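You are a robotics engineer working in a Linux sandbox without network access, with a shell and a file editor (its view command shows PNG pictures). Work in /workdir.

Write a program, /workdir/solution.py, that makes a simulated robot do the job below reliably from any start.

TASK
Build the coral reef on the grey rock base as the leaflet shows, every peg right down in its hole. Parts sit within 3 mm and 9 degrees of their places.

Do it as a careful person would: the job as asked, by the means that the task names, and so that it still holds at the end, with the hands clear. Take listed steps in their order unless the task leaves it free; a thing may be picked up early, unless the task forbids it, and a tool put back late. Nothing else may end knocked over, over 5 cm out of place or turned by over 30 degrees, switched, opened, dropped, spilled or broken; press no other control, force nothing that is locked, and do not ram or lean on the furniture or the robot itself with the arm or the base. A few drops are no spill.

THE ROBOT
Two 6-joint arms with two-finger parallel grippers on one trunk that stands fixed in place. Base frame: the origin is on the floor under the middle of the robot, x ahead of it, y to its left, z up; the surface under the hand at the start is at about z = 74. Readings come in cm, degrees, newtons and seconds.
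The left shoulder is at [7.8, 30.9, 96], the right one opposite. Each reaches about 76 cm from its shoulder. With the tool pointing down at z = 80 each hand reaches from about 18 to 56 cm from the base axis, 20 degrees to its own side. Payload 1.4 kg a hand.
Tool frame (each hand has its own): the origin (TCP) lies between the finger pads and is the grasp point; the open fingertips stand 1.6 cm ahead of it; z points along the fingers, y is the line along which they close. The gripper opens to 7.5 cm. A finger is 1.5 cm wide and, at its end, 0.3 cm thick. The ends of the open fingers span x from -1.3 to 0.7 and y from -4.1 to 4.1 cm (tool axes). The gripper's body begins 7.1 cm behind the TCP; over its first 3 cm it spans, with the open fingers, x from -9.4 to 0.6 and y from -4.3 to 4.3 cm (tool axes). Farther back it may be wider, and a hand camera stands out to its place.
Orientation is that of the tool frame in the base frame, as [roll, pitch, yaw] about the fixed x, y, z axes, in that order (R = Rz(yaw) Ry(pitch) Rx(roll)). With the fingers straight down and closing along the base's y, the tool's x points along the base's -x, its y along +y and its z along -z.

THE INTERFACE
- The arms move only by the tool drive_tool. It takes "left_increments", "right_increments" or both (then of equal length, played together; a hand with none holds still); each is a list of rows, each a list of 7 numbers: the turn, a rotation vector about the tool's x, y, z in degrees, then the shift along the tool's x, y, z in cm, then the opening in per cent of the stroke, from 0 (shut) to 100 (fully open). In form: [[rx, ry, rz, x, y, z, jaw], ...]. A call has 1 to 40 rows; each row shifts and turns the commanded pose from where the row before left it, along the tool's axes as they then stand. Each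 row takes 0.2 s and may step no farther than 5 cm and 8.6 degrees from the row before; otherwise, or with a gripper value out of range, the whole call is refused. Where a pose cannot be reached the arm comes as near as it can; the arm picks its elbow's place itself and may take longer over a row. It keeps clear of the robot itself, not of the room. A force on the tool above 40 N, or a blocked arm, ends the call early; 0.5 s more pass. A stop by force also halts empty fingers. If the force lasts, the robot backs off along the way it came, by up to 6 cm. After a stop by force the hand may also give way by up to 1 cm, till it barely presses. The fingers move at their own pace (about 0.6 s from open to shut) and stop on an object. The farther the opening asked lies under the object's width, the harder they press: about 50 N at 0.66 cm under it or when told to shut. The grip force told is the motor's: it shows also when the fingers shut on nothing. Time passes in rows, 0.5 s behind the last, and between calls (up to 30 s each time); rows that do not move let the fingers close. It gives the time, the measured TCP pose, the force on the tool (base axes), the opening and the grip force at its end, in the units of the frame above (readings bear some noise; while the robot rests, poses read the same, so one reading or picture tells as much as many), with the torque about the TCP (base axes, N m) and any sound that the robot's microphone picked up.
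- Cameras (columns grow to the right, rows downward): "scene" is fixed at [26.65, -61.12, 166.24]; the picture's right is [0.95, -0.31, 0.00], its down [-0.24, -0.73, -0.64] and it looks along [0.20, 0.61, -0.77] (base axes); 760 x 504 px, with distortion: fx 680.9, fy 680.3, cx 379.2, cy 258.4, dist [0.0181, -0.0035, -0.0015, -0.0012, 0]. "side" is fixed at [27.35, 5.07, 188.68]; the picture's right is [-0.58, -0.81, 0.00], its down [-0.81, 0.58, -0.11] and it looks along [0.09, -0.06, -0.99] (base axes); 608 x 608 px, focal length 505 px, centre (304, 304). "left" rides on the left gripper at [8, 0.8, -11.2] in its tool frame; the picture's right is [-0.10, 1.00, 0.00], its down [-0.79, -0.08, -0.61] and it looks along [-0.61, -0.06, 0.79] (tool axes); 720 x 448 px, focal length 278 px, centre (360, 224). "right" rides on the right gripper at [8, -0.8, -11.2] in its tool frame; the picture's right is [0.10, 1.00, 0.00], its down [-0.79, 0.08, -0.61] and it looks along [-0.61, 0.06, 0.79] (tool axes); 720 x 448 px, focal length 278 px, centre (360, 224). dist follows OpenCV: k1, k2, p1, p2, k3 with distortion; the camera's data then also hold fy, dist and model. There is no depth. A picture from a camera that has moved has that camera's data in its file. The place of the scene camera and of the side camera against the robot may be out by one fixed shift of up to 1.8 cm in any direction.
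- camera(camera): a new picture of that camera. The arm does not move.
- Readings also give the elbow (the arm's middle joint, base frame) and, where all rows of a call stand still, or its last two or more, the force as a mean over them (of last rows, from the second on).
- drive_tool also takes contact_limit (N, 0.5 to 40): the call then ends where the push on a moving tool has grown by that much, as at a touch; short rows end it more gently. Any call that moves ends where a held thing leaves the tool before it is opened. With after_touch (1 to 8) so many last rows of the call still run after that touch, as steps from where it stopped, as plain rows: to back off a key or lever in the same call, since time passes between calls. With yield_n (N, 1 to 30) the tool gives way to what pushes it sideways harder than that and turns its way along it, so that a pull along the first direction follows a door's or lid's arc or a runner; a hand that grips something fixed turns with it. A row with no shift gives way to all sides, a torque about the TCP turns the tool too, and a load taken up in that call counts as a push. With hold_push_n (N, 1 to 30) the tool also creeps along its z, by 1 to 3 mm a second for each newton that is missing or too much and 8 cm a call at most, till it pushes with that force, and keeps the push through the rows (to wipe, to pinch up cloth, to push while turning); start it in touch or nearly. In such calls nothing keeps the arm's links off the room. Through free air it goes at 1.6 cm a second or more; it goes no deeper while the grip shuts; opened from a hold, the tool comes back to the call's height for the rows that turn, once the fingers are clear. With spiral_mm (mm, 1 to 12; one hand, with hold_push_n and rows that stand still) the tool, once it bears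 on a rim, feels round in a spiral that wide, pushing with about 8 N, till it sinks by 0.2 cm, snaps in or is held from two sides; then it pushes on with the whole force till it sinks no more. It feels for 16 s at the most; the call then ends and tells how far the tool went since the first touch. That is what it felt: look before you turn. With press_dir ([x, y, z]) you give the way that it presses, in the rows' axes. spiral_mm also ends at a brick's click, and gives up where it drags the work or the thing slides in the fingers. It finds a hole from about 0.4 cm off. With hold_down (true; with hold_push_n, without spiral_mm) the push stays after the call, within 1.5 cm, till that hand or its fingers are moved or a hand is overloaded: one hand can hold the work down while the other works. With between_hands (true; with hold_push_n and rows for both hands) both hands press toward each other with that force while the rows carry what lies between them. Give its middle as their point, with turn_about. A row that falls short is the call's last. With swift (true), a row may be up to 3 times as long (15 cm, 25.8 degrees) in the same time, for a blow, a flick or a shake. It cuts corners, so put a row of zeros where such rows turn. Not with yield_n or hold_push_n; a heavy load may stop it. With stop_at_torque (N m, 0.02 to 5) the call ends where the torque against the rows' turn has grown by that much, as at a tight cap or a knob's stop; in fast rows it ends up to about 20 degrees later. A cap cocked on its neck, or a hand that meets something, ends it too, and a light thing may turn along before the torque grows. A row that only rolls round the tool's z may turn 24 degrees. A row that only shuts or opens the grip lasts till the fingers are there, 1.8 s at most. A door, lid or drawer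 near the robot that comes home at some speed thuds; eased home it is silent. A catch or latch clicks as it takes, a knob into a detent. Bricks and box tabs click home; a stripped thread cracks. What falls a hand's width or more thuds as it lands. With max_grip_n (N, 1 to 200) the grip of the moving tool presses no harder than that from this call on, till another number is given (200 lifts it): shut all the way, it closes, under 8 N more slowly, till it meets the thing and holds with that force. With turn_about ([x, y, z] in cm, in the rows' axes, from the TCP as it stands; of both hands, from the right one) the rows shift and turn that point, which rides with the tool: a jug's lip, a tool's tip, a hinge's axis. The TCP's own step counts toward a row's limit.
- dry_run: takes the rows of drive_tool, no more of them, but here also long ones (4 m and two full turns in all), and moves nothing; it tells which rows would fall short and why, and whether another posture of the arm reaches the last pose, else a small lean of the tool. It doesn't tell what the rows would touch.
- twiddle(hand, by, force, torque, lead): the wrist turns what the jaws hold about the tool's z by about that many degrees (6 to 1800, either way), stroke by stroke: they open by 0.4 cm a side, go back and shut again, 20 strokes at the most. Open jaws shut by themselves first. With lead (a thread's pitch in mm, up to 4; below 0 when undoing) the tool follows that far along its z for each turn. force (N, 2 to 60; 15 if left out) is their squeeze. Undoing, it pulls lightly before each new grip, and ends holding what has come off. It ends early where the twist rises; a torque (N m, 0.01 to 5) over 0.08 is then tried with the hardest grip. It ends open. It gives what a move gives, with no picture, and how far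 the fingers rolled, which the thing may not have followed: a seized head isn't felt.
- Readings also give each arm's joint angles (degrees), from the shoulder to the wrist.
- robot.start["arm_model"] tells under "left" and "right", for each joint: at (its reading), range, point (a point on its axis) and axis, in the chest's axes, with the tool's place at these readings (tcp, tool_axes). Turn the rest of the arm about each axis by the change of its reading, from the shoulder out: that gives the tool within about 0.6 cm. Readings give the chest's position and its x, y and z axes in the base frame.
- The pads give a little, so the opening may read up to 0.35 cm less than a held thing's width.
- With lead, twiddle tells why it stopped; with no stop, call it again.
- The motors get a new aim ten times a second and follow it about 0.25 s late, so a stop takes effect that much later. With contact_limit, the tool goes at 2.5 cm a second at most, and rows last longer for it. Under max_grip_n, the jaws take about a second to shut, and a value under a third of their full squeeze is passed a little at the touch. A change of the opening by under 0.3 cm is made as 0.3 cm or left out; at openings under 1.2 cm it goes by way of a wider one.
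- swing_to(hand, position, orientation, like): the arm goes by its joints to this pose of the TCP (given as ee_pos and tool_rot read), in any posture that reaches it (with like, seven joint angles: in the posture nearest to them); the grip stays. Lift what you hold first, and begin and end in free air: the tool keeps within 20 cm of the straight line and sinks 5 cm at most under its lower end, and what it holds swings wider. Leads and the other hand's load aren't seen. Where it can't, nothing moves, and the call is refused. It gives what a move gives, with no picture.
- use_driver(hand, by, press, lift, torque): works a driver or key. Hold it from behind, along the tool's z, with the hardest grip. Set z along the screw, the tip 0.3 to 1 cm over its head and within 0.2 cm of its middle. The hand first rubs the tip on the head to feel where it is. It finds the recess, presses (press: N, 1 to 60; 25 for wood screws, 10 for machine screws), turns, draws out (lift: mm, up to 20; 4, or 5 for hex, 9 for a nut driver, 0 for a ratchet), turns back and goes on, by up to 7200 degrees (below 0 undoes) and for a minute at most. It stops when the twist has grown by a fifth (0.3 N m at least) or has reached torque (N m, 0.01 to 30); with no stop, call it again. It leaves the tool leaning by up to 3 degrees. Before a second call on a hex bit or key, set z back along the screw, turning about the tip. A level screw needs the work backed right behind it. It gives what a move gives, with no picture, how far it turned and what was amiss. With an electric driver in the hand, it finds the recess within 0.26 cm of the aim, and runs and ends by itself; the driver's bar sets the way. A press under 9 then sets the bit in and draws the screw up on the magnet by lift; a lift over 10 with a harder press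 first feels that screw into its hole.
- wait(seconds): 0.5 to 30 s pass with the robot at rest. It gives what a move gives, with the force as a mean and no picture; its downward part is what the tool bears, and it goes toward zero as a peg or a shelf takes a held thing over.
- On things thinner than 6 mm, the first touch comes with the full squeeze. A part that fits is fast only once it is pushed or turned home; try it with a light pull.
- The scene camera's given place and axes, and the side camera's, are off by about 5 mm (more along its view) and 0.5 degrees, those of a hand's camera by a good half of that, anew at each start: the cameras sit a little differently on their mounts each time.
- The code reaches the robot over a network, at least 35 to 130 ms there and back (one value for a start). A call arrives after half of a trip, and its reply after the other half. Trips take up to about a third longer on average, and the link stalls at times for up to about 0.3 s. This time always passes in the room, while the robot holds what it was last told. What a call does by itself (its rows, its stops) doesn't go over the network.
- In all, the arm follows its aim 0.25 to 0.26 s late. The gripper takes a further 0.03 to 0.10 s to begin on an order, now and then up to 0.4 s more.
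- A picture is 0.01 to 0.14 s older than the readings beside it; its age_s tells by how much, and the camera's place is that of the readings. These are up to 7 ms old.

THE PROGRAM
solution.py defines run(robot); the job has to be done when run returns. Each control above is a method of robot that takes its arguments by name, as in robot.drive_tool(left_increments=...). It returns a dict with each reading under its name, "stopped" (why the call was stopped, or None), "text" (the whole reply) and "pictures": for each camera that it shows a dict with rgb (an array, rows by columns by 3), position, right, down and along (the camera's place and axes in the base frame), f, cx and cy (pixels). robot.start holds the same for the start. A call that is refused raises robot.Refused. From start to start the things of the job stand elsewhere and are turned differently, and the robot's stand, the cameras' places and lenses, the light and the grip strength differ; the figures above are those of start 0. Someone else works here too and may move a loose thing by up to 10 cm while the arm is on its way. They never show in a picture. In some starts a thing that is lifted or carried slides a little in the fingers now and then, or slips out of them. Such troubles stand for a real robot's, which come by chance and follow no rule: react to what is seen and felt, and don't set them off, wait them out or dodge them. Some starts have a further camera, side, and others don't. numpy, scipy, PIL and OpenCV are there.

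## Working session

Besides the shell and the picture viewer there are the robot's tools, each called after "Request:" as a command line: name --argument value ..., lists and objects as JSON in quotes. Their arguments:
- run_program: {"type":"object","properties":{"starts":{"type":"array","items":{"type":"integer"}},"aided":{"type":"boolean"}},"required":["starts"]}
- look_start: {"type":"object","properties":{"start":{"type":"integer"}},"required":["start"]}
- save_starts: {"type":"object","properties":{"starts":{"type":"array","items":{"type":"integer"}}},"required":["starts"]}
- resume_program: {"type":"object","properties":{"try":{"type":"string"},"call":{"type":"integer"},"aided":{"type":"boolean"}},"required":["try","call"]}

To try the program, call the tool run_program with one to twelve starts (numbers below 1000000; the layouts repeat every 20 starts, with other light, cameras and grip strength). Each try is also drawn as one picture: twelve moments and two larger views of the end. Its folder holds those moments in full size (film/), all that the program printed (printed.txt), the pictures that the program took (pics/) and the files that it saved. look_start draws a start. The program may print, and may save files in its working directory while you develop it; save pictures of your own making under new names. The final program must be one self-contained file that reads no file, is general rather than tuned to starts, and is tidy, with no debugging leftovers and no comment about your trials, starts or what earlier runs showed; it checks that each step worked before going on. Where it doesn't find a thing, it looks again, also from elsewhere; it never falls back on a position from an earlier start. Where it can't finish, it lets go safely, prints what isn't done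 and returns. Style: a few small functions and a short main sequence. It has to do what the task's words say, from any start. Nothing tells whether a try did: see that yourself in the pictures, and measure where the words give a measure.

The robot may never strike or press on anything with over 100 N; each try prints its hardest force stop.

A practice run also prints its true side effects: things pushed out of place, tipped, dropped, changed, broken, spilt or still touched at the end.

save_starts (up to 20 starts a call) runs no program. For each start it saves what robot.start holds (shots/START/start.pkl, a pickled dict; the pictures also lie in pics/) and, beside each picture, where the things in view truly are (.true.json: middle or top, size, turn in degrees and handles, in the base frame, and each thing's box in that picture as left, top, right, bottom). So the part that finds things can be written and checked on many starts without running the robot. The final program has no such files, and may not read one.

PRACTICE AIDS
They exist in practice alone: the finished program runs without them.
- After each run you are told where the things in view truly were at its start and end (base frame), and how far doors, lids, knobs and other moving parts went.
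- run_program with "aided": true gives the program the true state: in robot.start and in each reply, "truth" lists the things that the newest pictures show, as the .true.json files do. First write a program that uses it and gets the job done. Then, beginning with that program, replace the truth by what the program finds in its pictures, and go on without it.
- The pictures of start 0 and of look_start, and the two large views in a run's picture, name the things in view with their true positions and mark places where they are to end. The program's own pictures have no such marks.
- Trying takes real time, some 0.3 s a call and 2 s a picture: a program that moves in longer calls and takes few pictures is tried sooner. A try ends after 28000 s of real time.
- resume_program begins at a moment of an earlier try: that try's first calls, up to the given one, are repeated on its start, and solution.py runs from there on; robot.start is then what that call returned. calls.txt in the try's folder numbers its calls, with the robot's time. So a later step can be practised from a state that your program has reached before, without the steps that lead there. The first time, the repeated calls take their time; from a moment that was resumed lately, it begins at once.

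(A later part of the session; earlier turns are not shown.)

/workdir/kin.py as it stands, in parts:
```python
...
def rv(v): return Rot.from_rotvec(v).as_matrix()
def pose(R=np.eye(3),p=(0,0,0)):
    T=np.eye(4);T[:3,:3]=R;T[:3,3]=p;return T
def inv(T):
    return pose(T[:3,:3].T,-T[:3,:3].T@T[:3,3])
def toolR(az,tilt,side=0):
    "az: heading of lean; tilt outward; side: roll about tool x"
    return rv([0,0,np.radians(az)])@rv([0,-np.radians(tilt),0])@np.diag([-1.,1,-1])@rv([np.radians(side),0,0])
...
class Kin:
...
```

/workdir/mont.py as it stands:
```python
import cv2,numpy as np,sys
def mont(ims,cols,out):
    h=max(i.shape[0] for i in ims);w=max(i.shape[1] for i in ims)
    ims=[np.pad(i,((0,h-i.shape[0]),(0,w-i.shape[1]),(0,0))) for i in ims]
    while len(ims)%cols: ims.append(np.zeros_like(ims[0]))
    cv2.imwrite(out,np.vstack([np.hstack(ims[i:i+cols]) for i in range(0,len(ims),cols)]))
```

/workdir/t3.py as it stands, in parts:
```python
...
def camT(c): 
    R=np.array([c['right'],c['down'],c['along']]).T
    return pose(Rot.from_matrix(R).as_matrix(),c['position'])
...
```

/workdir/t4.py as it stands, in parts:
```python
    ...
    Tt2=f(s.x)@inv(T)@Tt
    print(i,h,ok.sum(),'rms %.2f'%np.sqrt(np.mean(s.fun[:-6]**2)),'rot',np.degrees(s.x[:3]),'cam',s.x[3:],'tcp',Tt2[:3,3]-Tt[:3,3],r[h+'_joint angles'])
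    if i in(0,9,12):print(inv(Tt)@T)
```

```bash
cd /workdir; python3 - <<'E'
from t3 import *
np.set_printoptions(precision=4)
log=pickle.load(open('runs/003_start13/log.pkl','rb'))
print(list(log[0]),log[0]['truth'][:1])
for s in (0,1,2,13):
  st=pickle.load(open(f'shots/{s}/start.pkl','rb'))
  for h in ('left','right'):
    Tt=pose(Rot.from_euler('xyz',st[h+'_tool_rot'],degrees=True).as_matrix(),st[h+'_ee_pos'])
    M=inv(Tt)@camT(st['pictures'][h]);print(s,h,M[:3,3],M[:3,2],M[:3,0],st['pictures'][h]['f'],st['pictures'][h]['rgb'].shape)
E
sed -i "s/    Tt=pose(Rot.from_euler.*/    st=pickle.load(open('shots\/13\/start.pkl','rb'));Tt=T@inv(camT(st['pictures'][h]))@pose(Rot.from_euler('xyz',st[h+'_tool_rot'],degrees=True).as_matrix(),st[h+'_ee_pos'])/; s/,r\[h+'_joint angles'\])/,Tt[:3,3])/; /if i in(0,9,12)/d" t4.py; python3 t4.py
```

```text
['stopped', 'text', 'taken', 'truth', 'pictures'] [{'name': 'rock base', 'centre': [50.8, 13.0, 76.6], 'size': [29.5, 15.6, 2.8], 'yaw': -90.0, 'tilt': 0, 'foot_top_z': [75.2, 78.0]}]
0 left [  7.9894   0.7906 -11.1751] [-0.6097 -0.0591  0.7904] [-0.0976  0.9952 -0.0008] 277.8 (448, 720, 3)
0 right [  8.0685  -0.7638 -11.1345] [-0.6092  0.0619  0.7906] [ 0.0984  0.9951 -0.0021] 277.8 (448, 720, 3)
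1 left [  8.0195   0.7969 -11.1583] [-0.61   -0.0602  0.7901] [-0.0974  0.9952  0.0007] 277.8 (448, 720, 3)
1 right [  8.0405  -0.7582 -11.1335] [-0.6094  0.0598  0.7906] [0.098  0.9952 0.0002] 277.8 (448, 720, 3)
2 left [  7.9777   0.7849 -11.1724] [-0.6089 -0.0607  0.7909] [-0.0982  0.9952  0.0007] 277.8 (448, 720, 3)
2 right [  8.0091  -0.7537 -11.1386] [-0.6084  0.0589  0.7915] [0.0976 0.9952 0.001 ] 277.8 (448, 720, 3)
13 left [  8.0468   0.7417 -11.1392] [-0.6101 -0.0595  0.7901] [-0.0979  0.9952 -0.0006] 277.8 (448, 720, 3)
13 right [  7.9829  -0.7446 -11.1155] [-0.6101  0.0601  0.7901] [ 0.0977  0.9952 -0.0002] 277.8 (448, 720, 3)
0 left 13 rms 1.07 rot [ 0.13  3.2  -0.77] cam [0.53 0.25 0.43] tcp [ 0.05  0.12 -0.18] [50.06 21.88 98.3 ]
6 left 8 rms 1.13 rot [0.64 3.78 0.15] cam [0.72 0.24 0.8 ] tcp [0.12 0.37 0.11] [56.17 18.12 87.88]
7 left 6 rms 1.13 rot [ 0.39  3.47 -1.9 ] cam [0.57 0.74 0.24] tcp [ 0.04  0.41 -0.47] [55.89  7.62 87.91]
8 left 13 rms 1.21 rot [ 1.21  3.38 -0.55] cam [0.38 0.32 0.49] tcp [-0.2   0.43 -0.09] [52.01 13.12 90.05]
9 left 8 rms 1.31 rot [-0.9   2.51  0.29] cam [0.41 0.09 0.04] tcp [-0.02 -0.02 -0.37] [52.03 40.52 89.89]
10 left 5 rms 1.10 rot [-1.13  3.49 -0.24] cam [ 0.44 -0.32 -0.07] tcp [-0.06 -0.53 -0.73] [57.85 40.3  88.25]
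11 right 7 rms 0.85 rot [-0.61  3.69 -1.07] cam [ 1.55 -0.01 -0.79] tcp [ 0.92 -0.29 -1.4 ] [ 51.67 -13.79  89.55]
```

```bash
cd /workdir; cat > explib.py <<'E'
import pickle,time
np.set_printoptions(precision=2,suppress=True,linewidth=200)
def mat(r,h): return pose(Rot.from_euler('xyz',r[h+'_tool_rot'],degrees=True).as_matrix(),r[h+'_ee_pos'])
def vec(R): return Rot.from_matrix(R).as_rotvec()
LOG=[]
class Arm:
    def __init__(s,robot,h):
        s.robot=robot;s.h=h;s.r=robot.start;s.cmd=mat(s.r,h);s.jaw=100
        try:s.kin=Kin(robot.start,h)
        except KeyError: s.kin=None
    @property
    def T(s):return mat(s.r,s.h)
    def rows(s,T,step=3,turn=6,n=None):
        d=T[:3,3]-s.cmd[:3,3];w=vec(s.cmd[:3,:3].T@T[:3,:3])
        n=n or int(max(1,np.ceil(np.linalg.norm(d)/step),np.ceil(np.degrees(np.linalg.norm(w))/turn)))
        out=[];R=s.cmd[:3,:3]
        for i in range(n):
            out.append([*np.degrees(w/n),*(R.T@d/n),s.jaw]);R=R@rv(w/n)
        return [[float(x) for x in r] for r in out]
    def drive(s,rows,**kw):
        s.r=s.robot.drive_tool(**{s.h+'_increments':rows},**kw);return s.r
    def go(s,T,step=3,turn=6,still=0,n=None,**kw):
        rows=s.rows(T,step,turn,n)+[[0,0,0,0,0,0,s.jaw]]*still
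        for i in range(0,len(rows),40): s.drive(rows[i:i+40],**kw)
        s.cmd=T.copy();s.show()
    def show(s,tag=''):
        h=s.h
        print(tag,h,s.r['time'],'cmd',s.cmd[:3,3],'err',s.T[:3,3]-s.cmd[:3,3],np.degrees(vec(s.T[:3,:3]@s.cmd[:3,:3].T)),'F',s.r[h+'_force'],'w',s.r[h+'_grip_width'],s.r[h+'_gripper_force'],s.r['stopped'] or '')
    def swing(s,T):
        s.r=s.robot.swing_to(hand=s.h,position=[float(x) for x in T[:3,3]],orientation=[float(x) for x in Rot.from_matrix(T[:3,:3]).as_euler('xyz',degrees=True)]);s.cmd=T.copy();s.show('swing')
    def snap(s,tag=''):
        c=s.robot.camera(camera=s.h)
        LOG.append(dict(tag=tag,hand=s.h,pic=c['pictures'][s.h],r={k:v for k,v in s.r.items() if k!='pictures'},cmd=s.cmd.copy(),truth=c.get('truth')))
        return c['pictures'][s.h]
def save(): pickle.dump(LOG,open('log.pkl','wb'))
E
cat > exp2.py <<'E'
def run(robot):
    L,R=Arm(robot,'left'),Arm(robot,'right')
    t=time.time()
    T=pose(toolR(-10,25),(55,13,87));L.swing(pose(toolR(-10,25),(50,22,95)));L.go(T);L.snap()
    for ax in range(3):
        for d in [.2]*5+[-.2]*7+[.2]*2:
            T=T.copy();T[ax,3]+=d;L.go(T);L.snap('step')
    for az,ti,p in [(-20,10,(50,13,86)),(-20,35,(56,13,85)),(20,25,(52,16,86)),(-50,25,(54,8,86)),(0,15,(48,20,84)),(0,15,(48,9,84)),(-10,30,(62,13,87)),(-20,40,(67,13,85)),(-10,15,(54,24,88)),
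                    (0,15,(54,34,87)),(0,15,(55,41,87)),(0,15,(54,47,87)),(30,25,(56,41,87)),(-30,25,(55,40,87)),(0,20,(47,34,87)),(0,20,(47,41,87)),(0,20,(47,47,87)),(30,25,(48,42,87)),(-30,25,(47,39,87))]:
        L.go(pose(toolR(az,ti),p));L.snap('view')
    L.go(pose(toolR(0,20),(40,42,95)))
    R.swing(pose(toolR(20,25),(46,-14,95)))
    for az,ti,p in [(20,25,(47,-21,87)),(20,25,(47,-14,87)),(20,25,(47,-7,87)),(-10,25,(47,-14,87)),(50,25,(47,-13,87)),(20,25,(55,-21,87)),(20,25,(55,-14,87)),(20,25,(55,-7,87)),(-10,30,(55,-14,87)),(50,25,(55,-13,87)),
                    (35,30,(53,3,87)),(35,40,(54,8,85)),(40,45,(54,13,87)),(10,45,(53,7,85)),(60,35,(48,10,85)),(30,30,(47,4,84))]:
        R.go(pose(toolR(az,ti),p));R.snap('view')
    print('real',time.time()-t)
    save()
E
cat kin.py explib.py exp2.py > solution.py
```

```text
(no output)
```

Request:
run_program --starts '[13]' --aided true

```text
start 13: the program ran to its end; ended at 99 s after 159 calls; force stops 0; side effects: none; picture: runs/004_start13/film.png
truly, at the start (base frame, cm): rock base middle [50.8, 13.0, 76.6], turned -90.0 degrees; cup coral middle [54.5, 40.5, 77.6], turned -60.0 degrees; tube sponge middle [54.5, 47.5, 79.0], turned -105.0 degrees; tube sponge middle [54.5, -21.5, 79.0], turned -90.0 degrees; staghorn coral middle [46.0, 40.5, 79.1], turned -65.0 degrees; staghorn coral middle [54.5, -14.5, 79.1], turned -75.0 degrees; sea fan middle [46.0, -14.5, 79.1], turned -80.0 degrees; brain coral middle [46.0, 33.5, 77.9], turned -90.0 degrees; sea urchin middle [46.0, 47.5, 77.7], turned -110.0 degrees; sea anemone middle [46.0, -7.5, 77.8], turned -115.0 degrees; plate coral middle [46.0, -21.5, 78.0], turned -70.0 degrees; rock pillar middle [54.5, 33.5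, 78.1], turned -75.0 degrees; rock pillar middle [54.5, -7.5, 78.1], turned -120.0 degrees; rock ledge middle [65.0, 13.0, 77.1], turned -90.0 degrees
truly, at the end (base frame, cm): rock base middle [50.8, 13.0, 76.6], turned -90.0 degrees; cup coral middle [54.5, 40.5, 77.6], turned -60.0 degrees; tube sponge middle [54.5, 47.5, 79.0], turned -105.0 degrees; tube sponge middle [54.5, -21.5, 79.0], turned -90.0 degrees; staghorn coral middle [46.0, 40.5, 79.1], turned -65.0 degrees; staghorn coral middle [54.5, -14.5, 79.1], turned -75.0 degrees; sea fan middle [46.0, -14.5, 79.1], turned -80.0 degrees; brain coral middle [46.0, 33.5, 77.9], turned -90.0 degrees; sea urchin middle [46.0, 47.5, 77.7], turned -110.0 degrees; sea anemone middle [46.0, -7.5, 77.8], turned -115.0 degrees; plate coral middle [46.0, -21.5, 78.0], turned -70.0 degrees; rock pillar middle [54.5, 33.5, 78.1], turned -75.0 degrees; rock pillar middle [54.5, -7.5, 78.1], turned -120.0 degrees; rock ledge middle [65.0, 13.0, 77.1], turned -90.0 degrees; reef ware board middle [57.5, 13.0, 75.3], turned -90.0 degrees; coral reef leaflet middle [85.5, 11.7, 87.3], turned -90.0 degrees
08 -0.02] F [-4.2, -1.1, 0.3] w 7.49 0.1 
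 left 63.2 cmd [47. 34. 87.] err [-0.07  0.17 -0.33] [-0.19  0.6  -0.37] F [2.9, 1.6, -0.1] w 7.49 0.1 
 left 64.4 cmd [47. 41. 87.] err [ 0.01 -0.05  0.01] [ 0.09 -0.2  -0.27] F [-0.5, -0.3, 0.4] w 7.49 0.1 
 left 65.4 cmd [47. 47. 87.] err [ 0.01 -0.02  0.01] [ 0.19 -0.1  -0.23] F [-2.3, -0.9, -0.2] w 7.49 0.1 
 left 67.2 cmd [48. 42. 87.] err [-0.05  0.08 -0.26] [-0.39  0.12 -0.33] F [2.3, 0.7, 1.4] w 7.49 0.1 
 left 69.8 cmd [47. 39. 87.] err [-0.01  0.05  0.07] [ 0.29 -0.05  0.33] F [-1.2, -0.4, -0.1] w 7.49 0.1 
 left 71.6 cmd [40. 42. 95.] err [ 0.08 -0.21 -0.25] [-0.28  0.2  -0.7 ] F [-1.7, -0.5, -1.0] w 7.49 0.1 
swing right 72.6 cmd [ 46. -14.  95.] err [-0.27  0.17  0.08] [0.02 0.22 0.14] F [-2.8, -1.0, -1.1] w 7.49 0.1 
 right 73.9 cmd [ 47. -21.  87.] err [0.2  0.11 0.42] [ 0.05 -0.41 -0.04] F [0.6, -0.5, 1.0] w 7.49 0.0 
 right 75.1 cmd [ 47. -14.  87.] err [ 0.   -0.04  0.23] [ 0.36 -0.19  0.23] F [-2.8, -1.2, 0.2] w 7.49 0.1 
 right 76.3 cmd [47. -7. 87.] err [-0.16 -0.07  0.22] [ 0.32 -0.09  0.23] F [-2.7, -1.1, -0.7] w 7.49 0.1 
 right 77.9 cmd [ 47. -14.  87.] err [ 0.09  0.22 -0.12] [0.28 0.05 0.73] F [3.1, 2.0, -0.8] w 7.49 0.0 
 right 80.7 cmd [ 47. -13.  87.] err [-0.07 -0.08  0.06] [-0.02 -0.34 -0.33] F [-1.8, 0.0, 0.1] w 7.49 0.1 
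 right 82.3 cmd [ 55. -21.  87.] err [-0.02  0.15 -0.01] [-0.05 -0.13  0.56] F [-2.6, -1.1, -0.3] w 7.49 0.0 
 right 83.5 cmd [ 55. -14.  87.] err [-0.04 -0.02  0.08] [ 0.22 -0.34  0.14] F [-2.7, 0.1, -0.9] w 7.49 0.1 
 right 84.7 cmd [55. -7. 87.] err [ 0.01 -0.14  0.13] [ 0.22 -0.34  0.14] F [-2.5, -1.7, -0.5] w 7.49 0.1 
 right 86.7 cmd [ 55. -14.  87.] err [-0.03  0.15 -0.3 ] [0.27 0.56 0.6 ] F [2.9, 1.0, 0.1] w 7.49 0.1 
 right 89.5 cmd [ 55. -13.  87.] err [ 0.01 -0.05  0.05] [-0.   -0.47 -0.37] F [-2.8, -0.3, -0.7] w 7.49 0.0 
 right 91.3 cmd [53.  3. 87.] err [0.03 0.   0.34] [ 0.43 -0.31  0.1 ] F [0.0, 0.5, 0.1] w 7.49 0.0 
 right 92.5 cmd [54.  8. 85.] err [0.17 0.16 0.62] [ 0.29 -0.28  0.16] F [3.9, 2.2, 1.2] w 7.49 0.0 
 right 93.5 cmd [54. 13. 87.] err [ 0.16 -0.13  0.27] [ 0.24 -0.06 -0.56] F [-5.1, -4.2, -0.3] w 7.49 0.2 
 right 95.1 cmd [53.  7. 85.] err [ 0.13  0.08 -0.41] [-0.05  0.3   0.2 ] F [2.9, 1.4, -0.3] w 7.49 0.1 
 right 97.6 cmd [48. 10. 85.] err [0.01 0.04 0.21] [ 0.35 -0.2  -0.4 ] F [-3.0, -2.4, -1.4] w 7.49 0.0 
 right 99.4 cmd [47.  4. 84.] err [-0.06  0.08 -0.29] [0.15 0.43 0.6 ] F [1.8, 1.3, 0.2] w 7.49 0.1 
real 150.3963623046875
```

```bash
cd /workdir; ls runs; cut -c1-150 runs/004*/printed.txt | head -48; tail -20 runs/004*/printed.txt
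```

```text
002_start1
003_start13
004_start13
swing left 1.2 cmd [50. 22. 95.] err [-0.07 -0.09  0.24] [ 0.05 -0.21 -0.16] F [1.0, 0.5, 0.9] w 7.49 0.0 
 left 2.8 cmd [55. 13. 87.] err [-0.18 -0.03  0.1 ] [-0.16  0.13 -0.08] F [-2.3, 2.0, -0.2] w 7.49 0.0 
 left 3.6 cmd [55.2 13.  87. ] err [-0.1  -0.09  0.15] [-0.27  0.05 -0.13] F [-3.1, 0.6, 0.0] w 7.49 0.0 
 left 4.4 cmd [55.4 13.  87. ] err [-0.09 -0.11  0.2 ] [-0.28 -0.05 -0.03] F [-1.7, 0.7, 0.1] w 7.49 0.0 
 left 5.2 cmd [55.6 13.  87. ] err [-0.07 -0.11  0.19] [-0.28 -0.05 -0.03] F [-2.0, 1.1, -0.6] w 7.49 0.1 
 left 6.0 cmd [55.8 13.  87. ] err [-0.04 -0.16  0.23] [-0.28 -0.05  0.07] F [-4.2, 1.6, -0.9] w 7.49 0.1 
 left 6.8 cmd [56. 13. 87.] err [-0.07 -0.16  0.19] [-0.28 -0.05  0.07] F [-1.4, 1.4, -0.8] w 7.49 0.0 
 left 7.6 cmd [55.8 13.  87. ] err [ 0.04 -0.15  0.01] [-0.16  0.13  0.12] F [-1.3, 0.1, -0.1] w 7.49 0.1 
 left 8.4 cmd [55.6 13.  87. ] err [ 0.01 -0.16 -0.19] [-0.11  0.43  0.02] F [4.8, -0.7, 0.4] w 7.49 0.1 
 left 9.2 cmd [55.4 13.  87. ] err [-0.06 -0.06 -0.29] [0.03 0.71 0.06] F [1.8, -0.7, -0.1] w 7.49 0.0 
 left 10.0 cmd [55.2 13.  87. ] err [-0.03 -0.1  -0.26] [ 0.01  0.61 -0.04] F [3.9, -1.4, 1.3] w 7.49 0.1 
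 left 10.9 cmd [55. 13. 87.] err [ 0.01  0.   -0.28] [ 0.01  0.61 -0.04] F [5.1, -1.0, 1.2] w 7.49 0.0 
 left 11.7 cmd [54.8 13.  87. ] err [-0.04  0.   -0.28] [ 0.03  0.71 -0.04] F [2.1, -0.7, 0.9] w 7.49 0.0 
 left 12.5 cmd [54.6 13.  87. ] err [-0.06  0.07 -0.24] [ 0.02  0.61 -0.14] F [1.7, -1.1, 0.0] w 7.49 0.0 
 left 13.3 cmd [54.8 13.  87. ] err [-0.21  0.1  -0.23] [ 0.01  0.61 -0.04] F [-1.0, 0.5, 0.7] w 7.49 0.0 
 left 14.1 cmd [55. 13. 87.] err [-0.13  0.06  0.04] [-0.16  0.13  0.02] F [-0.6, 0.9, 0.0] w 7.49 0.0 
 left 14.9 cmd [55.  13.2 87. ] err [-0.07 -0.07  0.09] [-0.18  0.03  0.02] F [-1.8, 0.9, -0.6] w 7.49 0.0 
 left 15.7 cmd [55.  13.4 87. ] err [-0.01 -0.12  0.13] [-0.18  0.03  0.02] F [0.6, -1.3, 1.3] w 7.49 0.0 
 left 16.5 cmd [55.  13.6 87. ] err [ 0.03 -0.15  0.12] [-0.09  0.02  0.16] F [-0.2, 0.2, -0.3] w 7.49 0.0 
 left 17.2 cmd [55.  13.8 87. ] err [ 0.   -0.09 -0.09] [0.05 0.3  0.1 ] F [-1.8, 0.5, -0.7] w 7.49 0.0 
 left 18.1 cmd [55. 14. 87.] err [-0.01 -0.05 -0.24] [0.07 0.39 0.1 ] F [1.9, -1.1, 0.4] w 7.49 0.0 
 left 18.9 cmd [55.  13.8 87. ] err [-0.08  0.04 -0.29] [0.16 0.38 0.04] F [0.2, 1.0, -0.4] w 7.49 0.1 
 left 19.6 cmd [55.  13.6 87. ] err [ 0.    0.14 -0.09] [ 0.03  0.2  -0.  ] F [-0.4, 0.1, -0.5] w 7.49 0.0 
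 left 20.4 cmd [55.  13.4 87. ] err [0.14 0.13 0.11] [-0.12 -0.18 -0.04] F [-1.5, 1.5, -0.1] w 7.49 0.1 
 left 21.2 cmd [55.  13.2 87. ] err [0.1  0.05 0.09] [-0.21 -0.17 -0.08] F [-2.1, 1.7, 0.3] w 7.49 0.0 
 left 22.1 cmd [55. 13. 87.] err [0.1  0.06 0.19] [-0.2  -0.07 -0.08] F [-2.0, 1.5, -0.2] w 7.49 0.1 
 left 22.9 cmd [55.  12.8 87. ] err [0.03 0.08 0.19] [-0.3  -0.15 -0.13] F [-0.8, -0.5, -0.8] w 7.49 0.0 
 left 23.6 cmd [55.  12.6 87. ] err [0.   0.09 0.15] [-0.27  0.05 -0.13] F [-1.6, 1.4, -0.3] w 7.49 0.1 
 left 24.4 cmd [55.  12.8 87. ] err [0.09 0.05 0.22] [-0.28 -0.05  0.07] F [1.9, -0.5, -0.2] w 7.49 0.1 
 left 25.2 cmd [55. 13. 87.] err [ 0.06 -0.12  0.19] [-0.27  0.05 -0.03] F [-0.2, -0.3, 0.6] w 7.49 0.2 
 left 26.1 cmd [55.  13.  87.2] err [ 0.07 -0.07  0.  ] [-0.27  0.05  0.07] F [-0.8, 0.0, 0.2] w 7.49 0.0 
 left 26.8 cmd [55.  13.  87.4] err [-0.04 -0.06 -0.2 ] [-0.14  0.23  0.02] F [1.9, -0.7, -0.1] w 7.49 0.0 
 left 27.6 cmd [55.  13.  87.6] err [-0.05 -0.04 -0.25] [-0.13  0.33  0.02] F [-2.9, 0.8, -0.5] w 7.49 0.0 
 left 28.4 cmd [55.  13.  87.8] err [ 0.01 -0.07 -0.22] [-0.14  0.23  0.02] F [-1.4, 0.6, 0.4] w 7.49 0.0 
 left 29.2 cmd [55. 13. 88.] err [-0.06 -0.02 -0.37] [-0.09  0.52  0.02] F [-2.7, 1.7, -0.8] w 7.49 0.1 
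 left 30.0 cmd [55.  13.  87.8] err [-0.06 -0.06 -0.16] [-0.11  0.43  0.02] F [0.1, -0.1, 0.8] w 7.49 0.0 
 left 31.0 cmd [55.  13.  87.6] err [ 0.02 -0.05 -0.02] [-0.14  0.23  0.12] F [4.2, -1.4, 1.1] w 7.49 0.1 
 left 31.8 cmd [55.  13.  87.4] err [-0.03 -0.03 -0.03] [-0.13  0.33  0.12] F [0.9, -0.4, 0.1] w 7.49 0.1 
 left 32.6 cmd [55.  13.  87.2] err [-0.01 -0.1   0.05] [-0.14  0.23  0.02] F [0.6, 0.1, 1.5] w 7.49 0.0 
 left 33.4 cmd [55. 13. 87.] err [-0.08 -0.05  0.02] [-0.13  0.33  0.02] F [-0.1, 0.7, -0.2] w 7.49 0.1 
 left 34.2 cmd [55.  13.  86.8] err [-0.03 -0.1   0.21] [-0.14  0.23  0.02] F [-0.3, 1.2, 0.1] w 7.49 0.0 
 left 35.0 cmd [55.  13.  86.6] err [-0.05 -0.07  0.16] [-0.14  0.23  0.02] F [0.4, -0.3, 0.6] w 7.49 0.1 
 left 35.8 cmd [55.  13.  86.8] err [-0.06 -0.08  0.  ] [-0.14  0.23  0.02] F [-0.4, 0.2, -0.9] w 7.49 0.1 
 left 36.6 cmd [55. 13. 87.] err [-0.04 -0.03 -0.11] [-0.16  0.13  0.02] F [1.8, -0.2, -0.5] w 7.49 0.0 
 left 38.0 cmd [50. 13. 86.] err [0.01 0.06 0.05] [-0.01 -0.32  0.62] F [-0.3, -0.1, -0.3] w 7.49 0.0 
 left 39.7 cmd [56. 13. 85.] err [-0.16 -0.23 -0.3 ] [ 0.17  0.47 -0.1 ] F [3.3, -1.0, -0.1] w 7.49 0.2 
 left 41.7 cmd [52. 16. 86.] err [ 0.22 -0.07  0.18] [-0.53 -0.4  -0.3 ] F [1.0, -1.1, 0.8] w 7.49 0.1 
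 left 44.7 cmd [54.  8. 86.] err [0.12 0.2  0.15] [-0.27 -0.46  0.49] F [-5.0, 2.5, -0.7] w 7.49 0.0 
 left 69.8 cmd [47. 39. 87.] err [-0.01  0.05  0.07] [ 0.29 -0.05  0.33] F [-1.2, -0.4, -0.1] w 7.49 0.1 
 left 71.6 cmd [40. 42. 95.] err [ 0.08 -0.21 -0.25] [-0.28  0.2  -0.7 ] F [-1.7, -0.5, -1.0] w 7.49 0.1 
swing right 72.6 cmd [ 46. -14.  95.] err [-0.27  0.17  0.08] [0.02 0.22 0.14] F [-2.8, -1.0, -1.1] w 7.49 0.1 
 right 73.9 cmd [ 47. -21.  87.] err [0.2  0.11 0.42] [ 0.05 -0.41 -0.04] F [0.6, -0.5, 1.0] w 7.49 0.0 
 right 75.1 cmd [ 47. -14.  87.] err [ 0.   -0.04  0.23] [ 0.36 -0.19  0.23] F [-2.8, -1.2, 0.2] w 7.49 0.1 
 right 76.3 cmd [47. -7. 87.] err [-0.16 -0.07  0.22] [ 0.32 -0.09  0.23] F [-2.7, -1.1, -0.7] w 7.49 0.1 
 right 77.9 cmd [ 47. -14.  87.] err [ 0.09  0.22 -0.12] [0.28 0.05 0.73] F [3.1, 2.0, -0.8] w 7.49 0.0 
 right 80.7 cmd [ 47. -13.  87.] err [-0.07 -0.08  0.06] [-0.02 -0.34 -0.33] F [-1.8, 0.0, 0.1] w 7.49 0.1 
 right 82.3 cmd [ 55. -21.  87.] err [-0.02  0.15 -0.01] [-0.05 -0.13  0.56] F [-2.6, -1.1, -0.3] w 7.49 0.0 
 right 83.5 cmd [ 55. -14.  87.] err [-0.04 -0.02  0.08] [ 0.22 -0.34  0.14] F [-2.7, 0.1, -0.9] w 7.49 0.1 
 right 84.7 cmd [55. -7. 87.] err [ 0.01 -0.14  0.13] [ 0.22 -0.34  0.14] F [-2.5, -1.7, -0.5] w 7.49 0.1 
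 right 86.7 cmd [ 55. -14.  87.] err [-0.03  0.15 -0.3 ] [0.27 0.56 0.6 ] F [2.9, 1.0, 0.1] w 7.49 0.1 
 right 89.5 cmd [ 55. -13.  87.] err [ 0.01 -0.05  0.05] [-0.   -0.47 -0.37] F [-2.8, -0.3, -0.7] w 7.49 0.0 
 right 91.3 cmd [53.  3. 87.] err [0.03 0.   0.34] [ 0.43 -0.31  0.1 ] F [0.0, 0.5, 0.1] w 7.49 0.0 
 right 92.5 cmd [54.  8. 85.] err [0.17 0.16 0.62] [ 0.29 -0.28  0.16] F [3.9, 2.2, 1.2] w 7.49 0.0 
 right 93.5 cmd [54. 13. 87.] err [ 0.16 -0.13  0.27] [ 0.24 -0.06 -0.56] F [-5.1, -4.2, -0.3] w 7.49 0.2 
 right 95.1 cmd [53.  7. 85.] err [ 0.13  0.08 -0.41] [-0.05  0.3   0.2 ] F [2.9, 1.4, -0.3] w 7.49 0.1 
 right 97.6 cmd [48. 10. 85.] err [0.01 0.04 0.21] [ 0.35 -0.2  -0.4 ] F [-3.0, -2.4, -1.4] w 7.49 0.0 
 right 99.4 cmd [47.  4. 84.] err [-0.06  0.08 -0.29] [0.15 0.43 0.6 ] F [1.8, 1.3, 0.2] w 7.49 0.1 
real 150.3963623046875
```

```bash
cd /workdir; python3 -c "
from mont import *
import pickle
L=pickle.load(open('runs/004_start13/log.pkl','rb'))
V=[l for l in L if l['tag']=='view']
r=lambda i:np.ascontiguousarray(V[i]['pic']['rgb'][::-1,::-1,::-1][200:])
mont([r(i) for i in [1,4,7,10,12,15,17,20,22,25]],2,'v/a.png')
"
```

```text
(no output)
```

View /workdir/v/a.png

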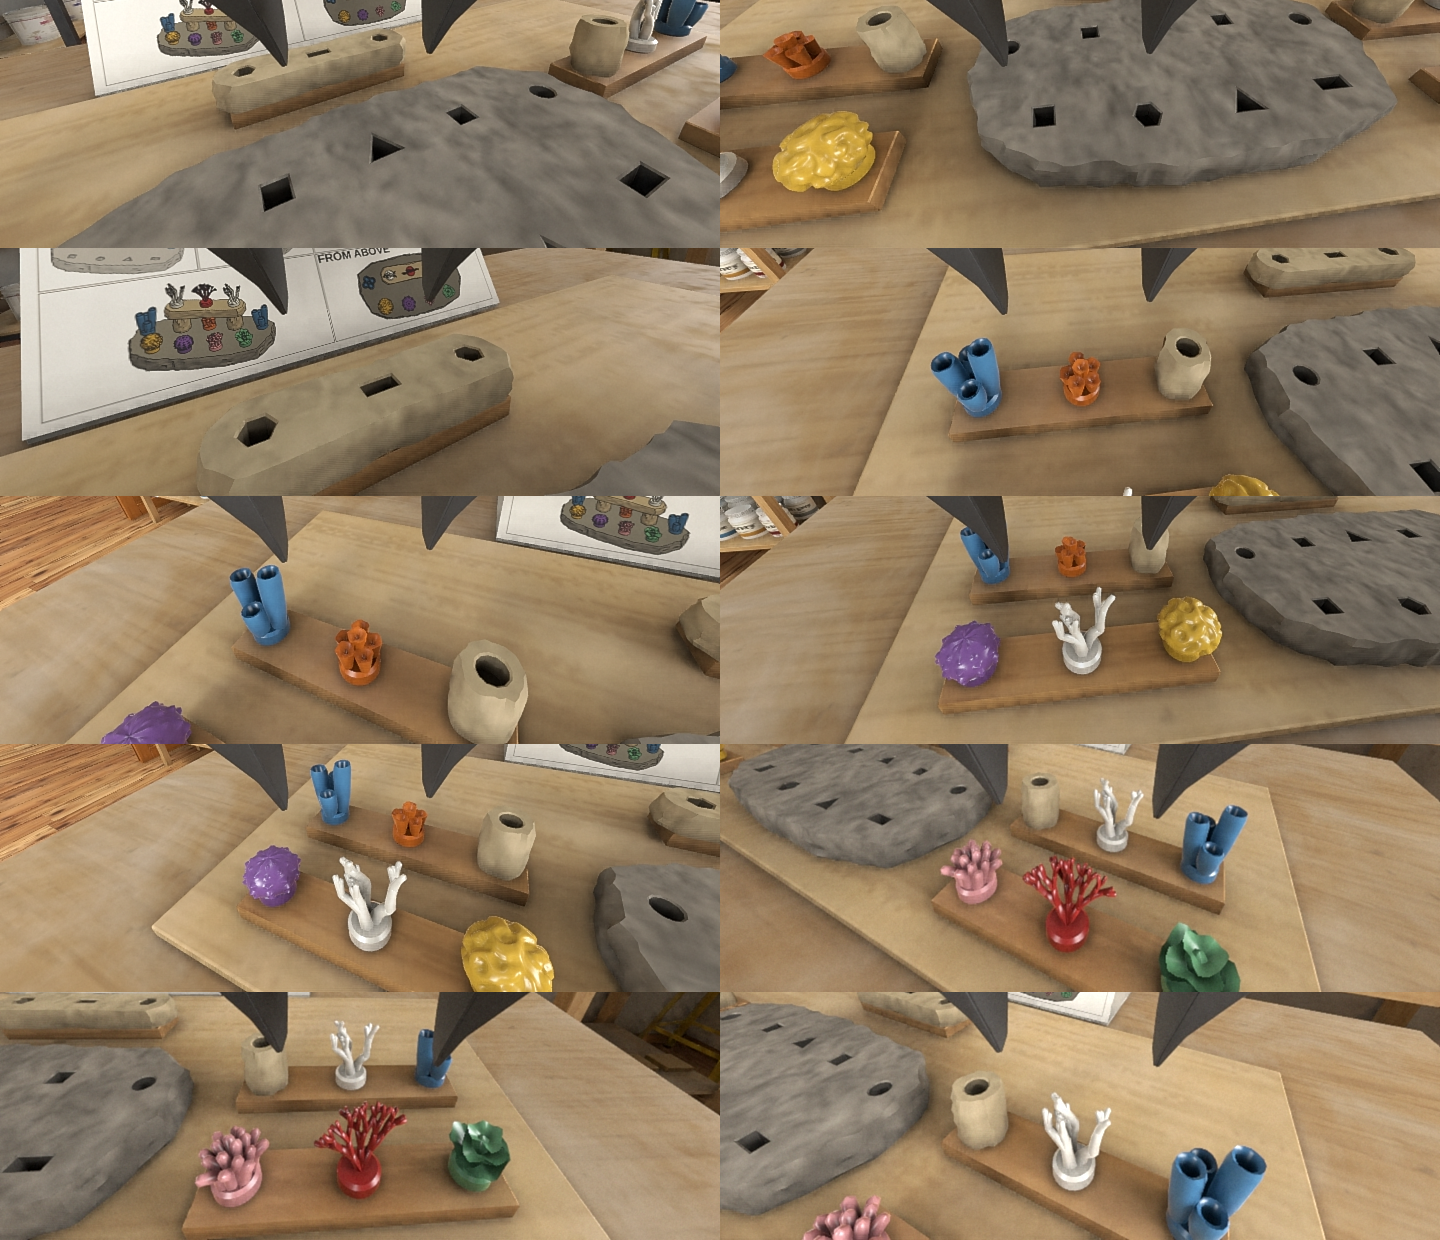

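```bash
cd /workdir; cat > exp3.py <<'E'
def run(robot):
    L,R=Arm(robot,'left'),Arm(robot,'right')
    L.swing(pose(toolR(0,30),(45,20,98)))
    L.go(pose(toolR(0,30),(46,4,96)))
    R.swing(pose(toolR(45,40),(36,-18,104)))
    R.go(pose(toolR(90,50),(38,-10,104)));R.snap()
    R.go(pose(toolR(90,50),(43,-9,102)));R.snap()
    L.jaw=35;L.go(L.cmd,still=4);R.snap();L.snap()
    L.jaw=0;L.go(L.cmd,still=4);R.snap();L.snap()
    L.jaw=100;L.go(pose(toolR(-60,10),(44,5,96)));R.snap()
    L.go(pose(toolR(50,30),(48,10,96)));R.snap()
    save()
E
cat kin.py explib.py exp3.py > solution.py
```

```text
(no output)
```

Request:
run_program --starts '[13]'

```text
start 13: the program ran to its end; ended at 19 s after 17 calls; force stops 0; side effects: none; picture: runs/005_start13/film.png
truly, at the start (base frame, cm): rock base middle [50.8, 13.0, 76.6], turned -90.0 degrees; cup coral middle [54.5, 40.5, 77.6], turned -60.0 degrees; tube sponge middle [54.5, 47.5, 79.0], turned -105.0 degrees; tube sponge middle [54.5, -21.5, 79.0], turned -90.0 degrees; staghorn coral middle [46.0, 40.5, 79.1], turned -65.0 degrees; staghorn coral middle [54.5, -14.5, 79.1], turned -75.0 degrees; sea fan middle [46.0, -14.5, 79.1], turned -80.0 degrees; brain coral middle [46.0, 33.5, 77.9], turned -90.0 degrees; sea urchin middle [46.0, 47.5, 77.7], turned -110.0 degrees; sea anemone middle [46.0, -7.5, 77.8], turned -115.0 degrees; plate coral middle [46.0, -21.5, 78.0], turned -70.0 degrees; rock pillar middle [54.5, 33.5, 78.1], turned -75.0 degrees; rock pillar middle [54.5, -7.5, 78.1], turned -120.0 degrees; rock ledge middle [65.0, 13.0, 77.1], turned -90.0 degrees
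truly, at the end (base frame, cm): rock base middle [50.8, 13.0, 76.6], turned -90.0 degrees; cup coral middle [54.5, 40.5, 77.6], turned -60.0 degrees; tube sponge middle [54.5, 47.5, 79.0], turned -105.0 degrees; tube sponge middle [54.5, -21.5, 79.0], turned -90.0 degrees; staghorn coral middle [46.0, 40.5, 79.1], turned -65.0 degrees; staghorn coral middle [54.5, -14.5, 79.1], turned -75.0 degrees; sea fan middle [46.0, -14.5, 79.1], turned -80.0 degrees; brain coral middle [46.0, 33.5, 77.9], turned -90.0 degrees; sea urchin middle [46.0, 47.5, 77.7], turned -110.0 degrees; sea anemone middle [46.0, -7.5, 77.8], turned -115.0 degrees; plate coral middle [46.0, -21.5, 78.0], turned -70.0 degrees; rock pillar middle [54.5, 33.5, 78.1], turned -75.0 degrees; rock pillar middle [54.5, -7.5, 78.1], turned -120.0 degrees; rock ledge middle [65.0, 13.0, 77.1], turned -90.0 degrees; reef ware board middle [57.5, 13.0, 75.3], turned -90.0 degrees; coral reef leaflet middle [85.5, 11.7, 87.3], turned -90.0 degrees
swing left 1.3 cmd [45. 20. 98.] err [-0.14  0.15 -0.02] [-0.09  0.2  -0.05] F [-2.9, 1.7, -0.9] w 7.49 0.0 
 left 3.0 cmd [46.  4. 96.] err [-0.06  0.01 -0.03] [-0.26 -0.   -0.15] F [-1.7, 3.0, -1.1] w 7.49 0.0 
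swing right 4.1 cmd [ 36. -18. 104.] err [0.11 0.04 0.  ] [-0.05  0.38 -0.11] F [-0.4, 0.3, 1.1] w 7.49 0.1 
 right 6.2 cmd [ 38. -10. 104.] err [ 0.11 -0.09 -0.11] [-0.2  -0.06 -0.68] F [-1.2, -0.1, -1.2] w 7.49 0.0 
 right 7.2 cmd [ 43.  -9. 102.] err [-0.21 -0.08  0.03] [-0.2  -0.06 -0.28] F [-4.5, 0.0, -2.3] w 7.49 0.1 
 left 9.2 cmd [46.  4. 96.] err [-0.02 -0.06  0.05] [-0.35 -0.    0.1 ] F [-1.6, 1.2, -0.4] w 2.62 0.2 
 left 11.1 cmd [46.  4. 96.] err [-0.02 -0.06  0.08] [-0.26 -0.    0.05] F [-0.8, 1.1, -0.9] w 0.0 39.6 
 left 14.2 cmd [44.  5. 96.] err [ 0.03 -0.02  0.1 ] [ 0.01 -0.22  0.03] F [-3.8, 3.2, -2.5] w 7.49 0.1 
 left 18.6 cmd [48. 10. 96.] err [-0.07 -0.1   0.11] [-0.04 -0.2  -0.3 ] F [0.1, 0.4, -0.7] w 7.49 0.0
```

```bash
cd /workdir; python3 -c "
from mont import *
import pickle,glob
L=pickle.load(open(sorted(glob.glob('runs/*/log.pkl'))[-1],'rb'))
g=lambda i:(255*(i/255.)**0.6).astype(np.uint8)
r=lambda i:g(np.ascontiguousarray(L[i]['pic']['rgb'][::-1,::-1,::-1]))
mont([r(i) for i in [0,1,3,4,6,7]],2,'v/a.png')
"
```

```text
(no output)
```

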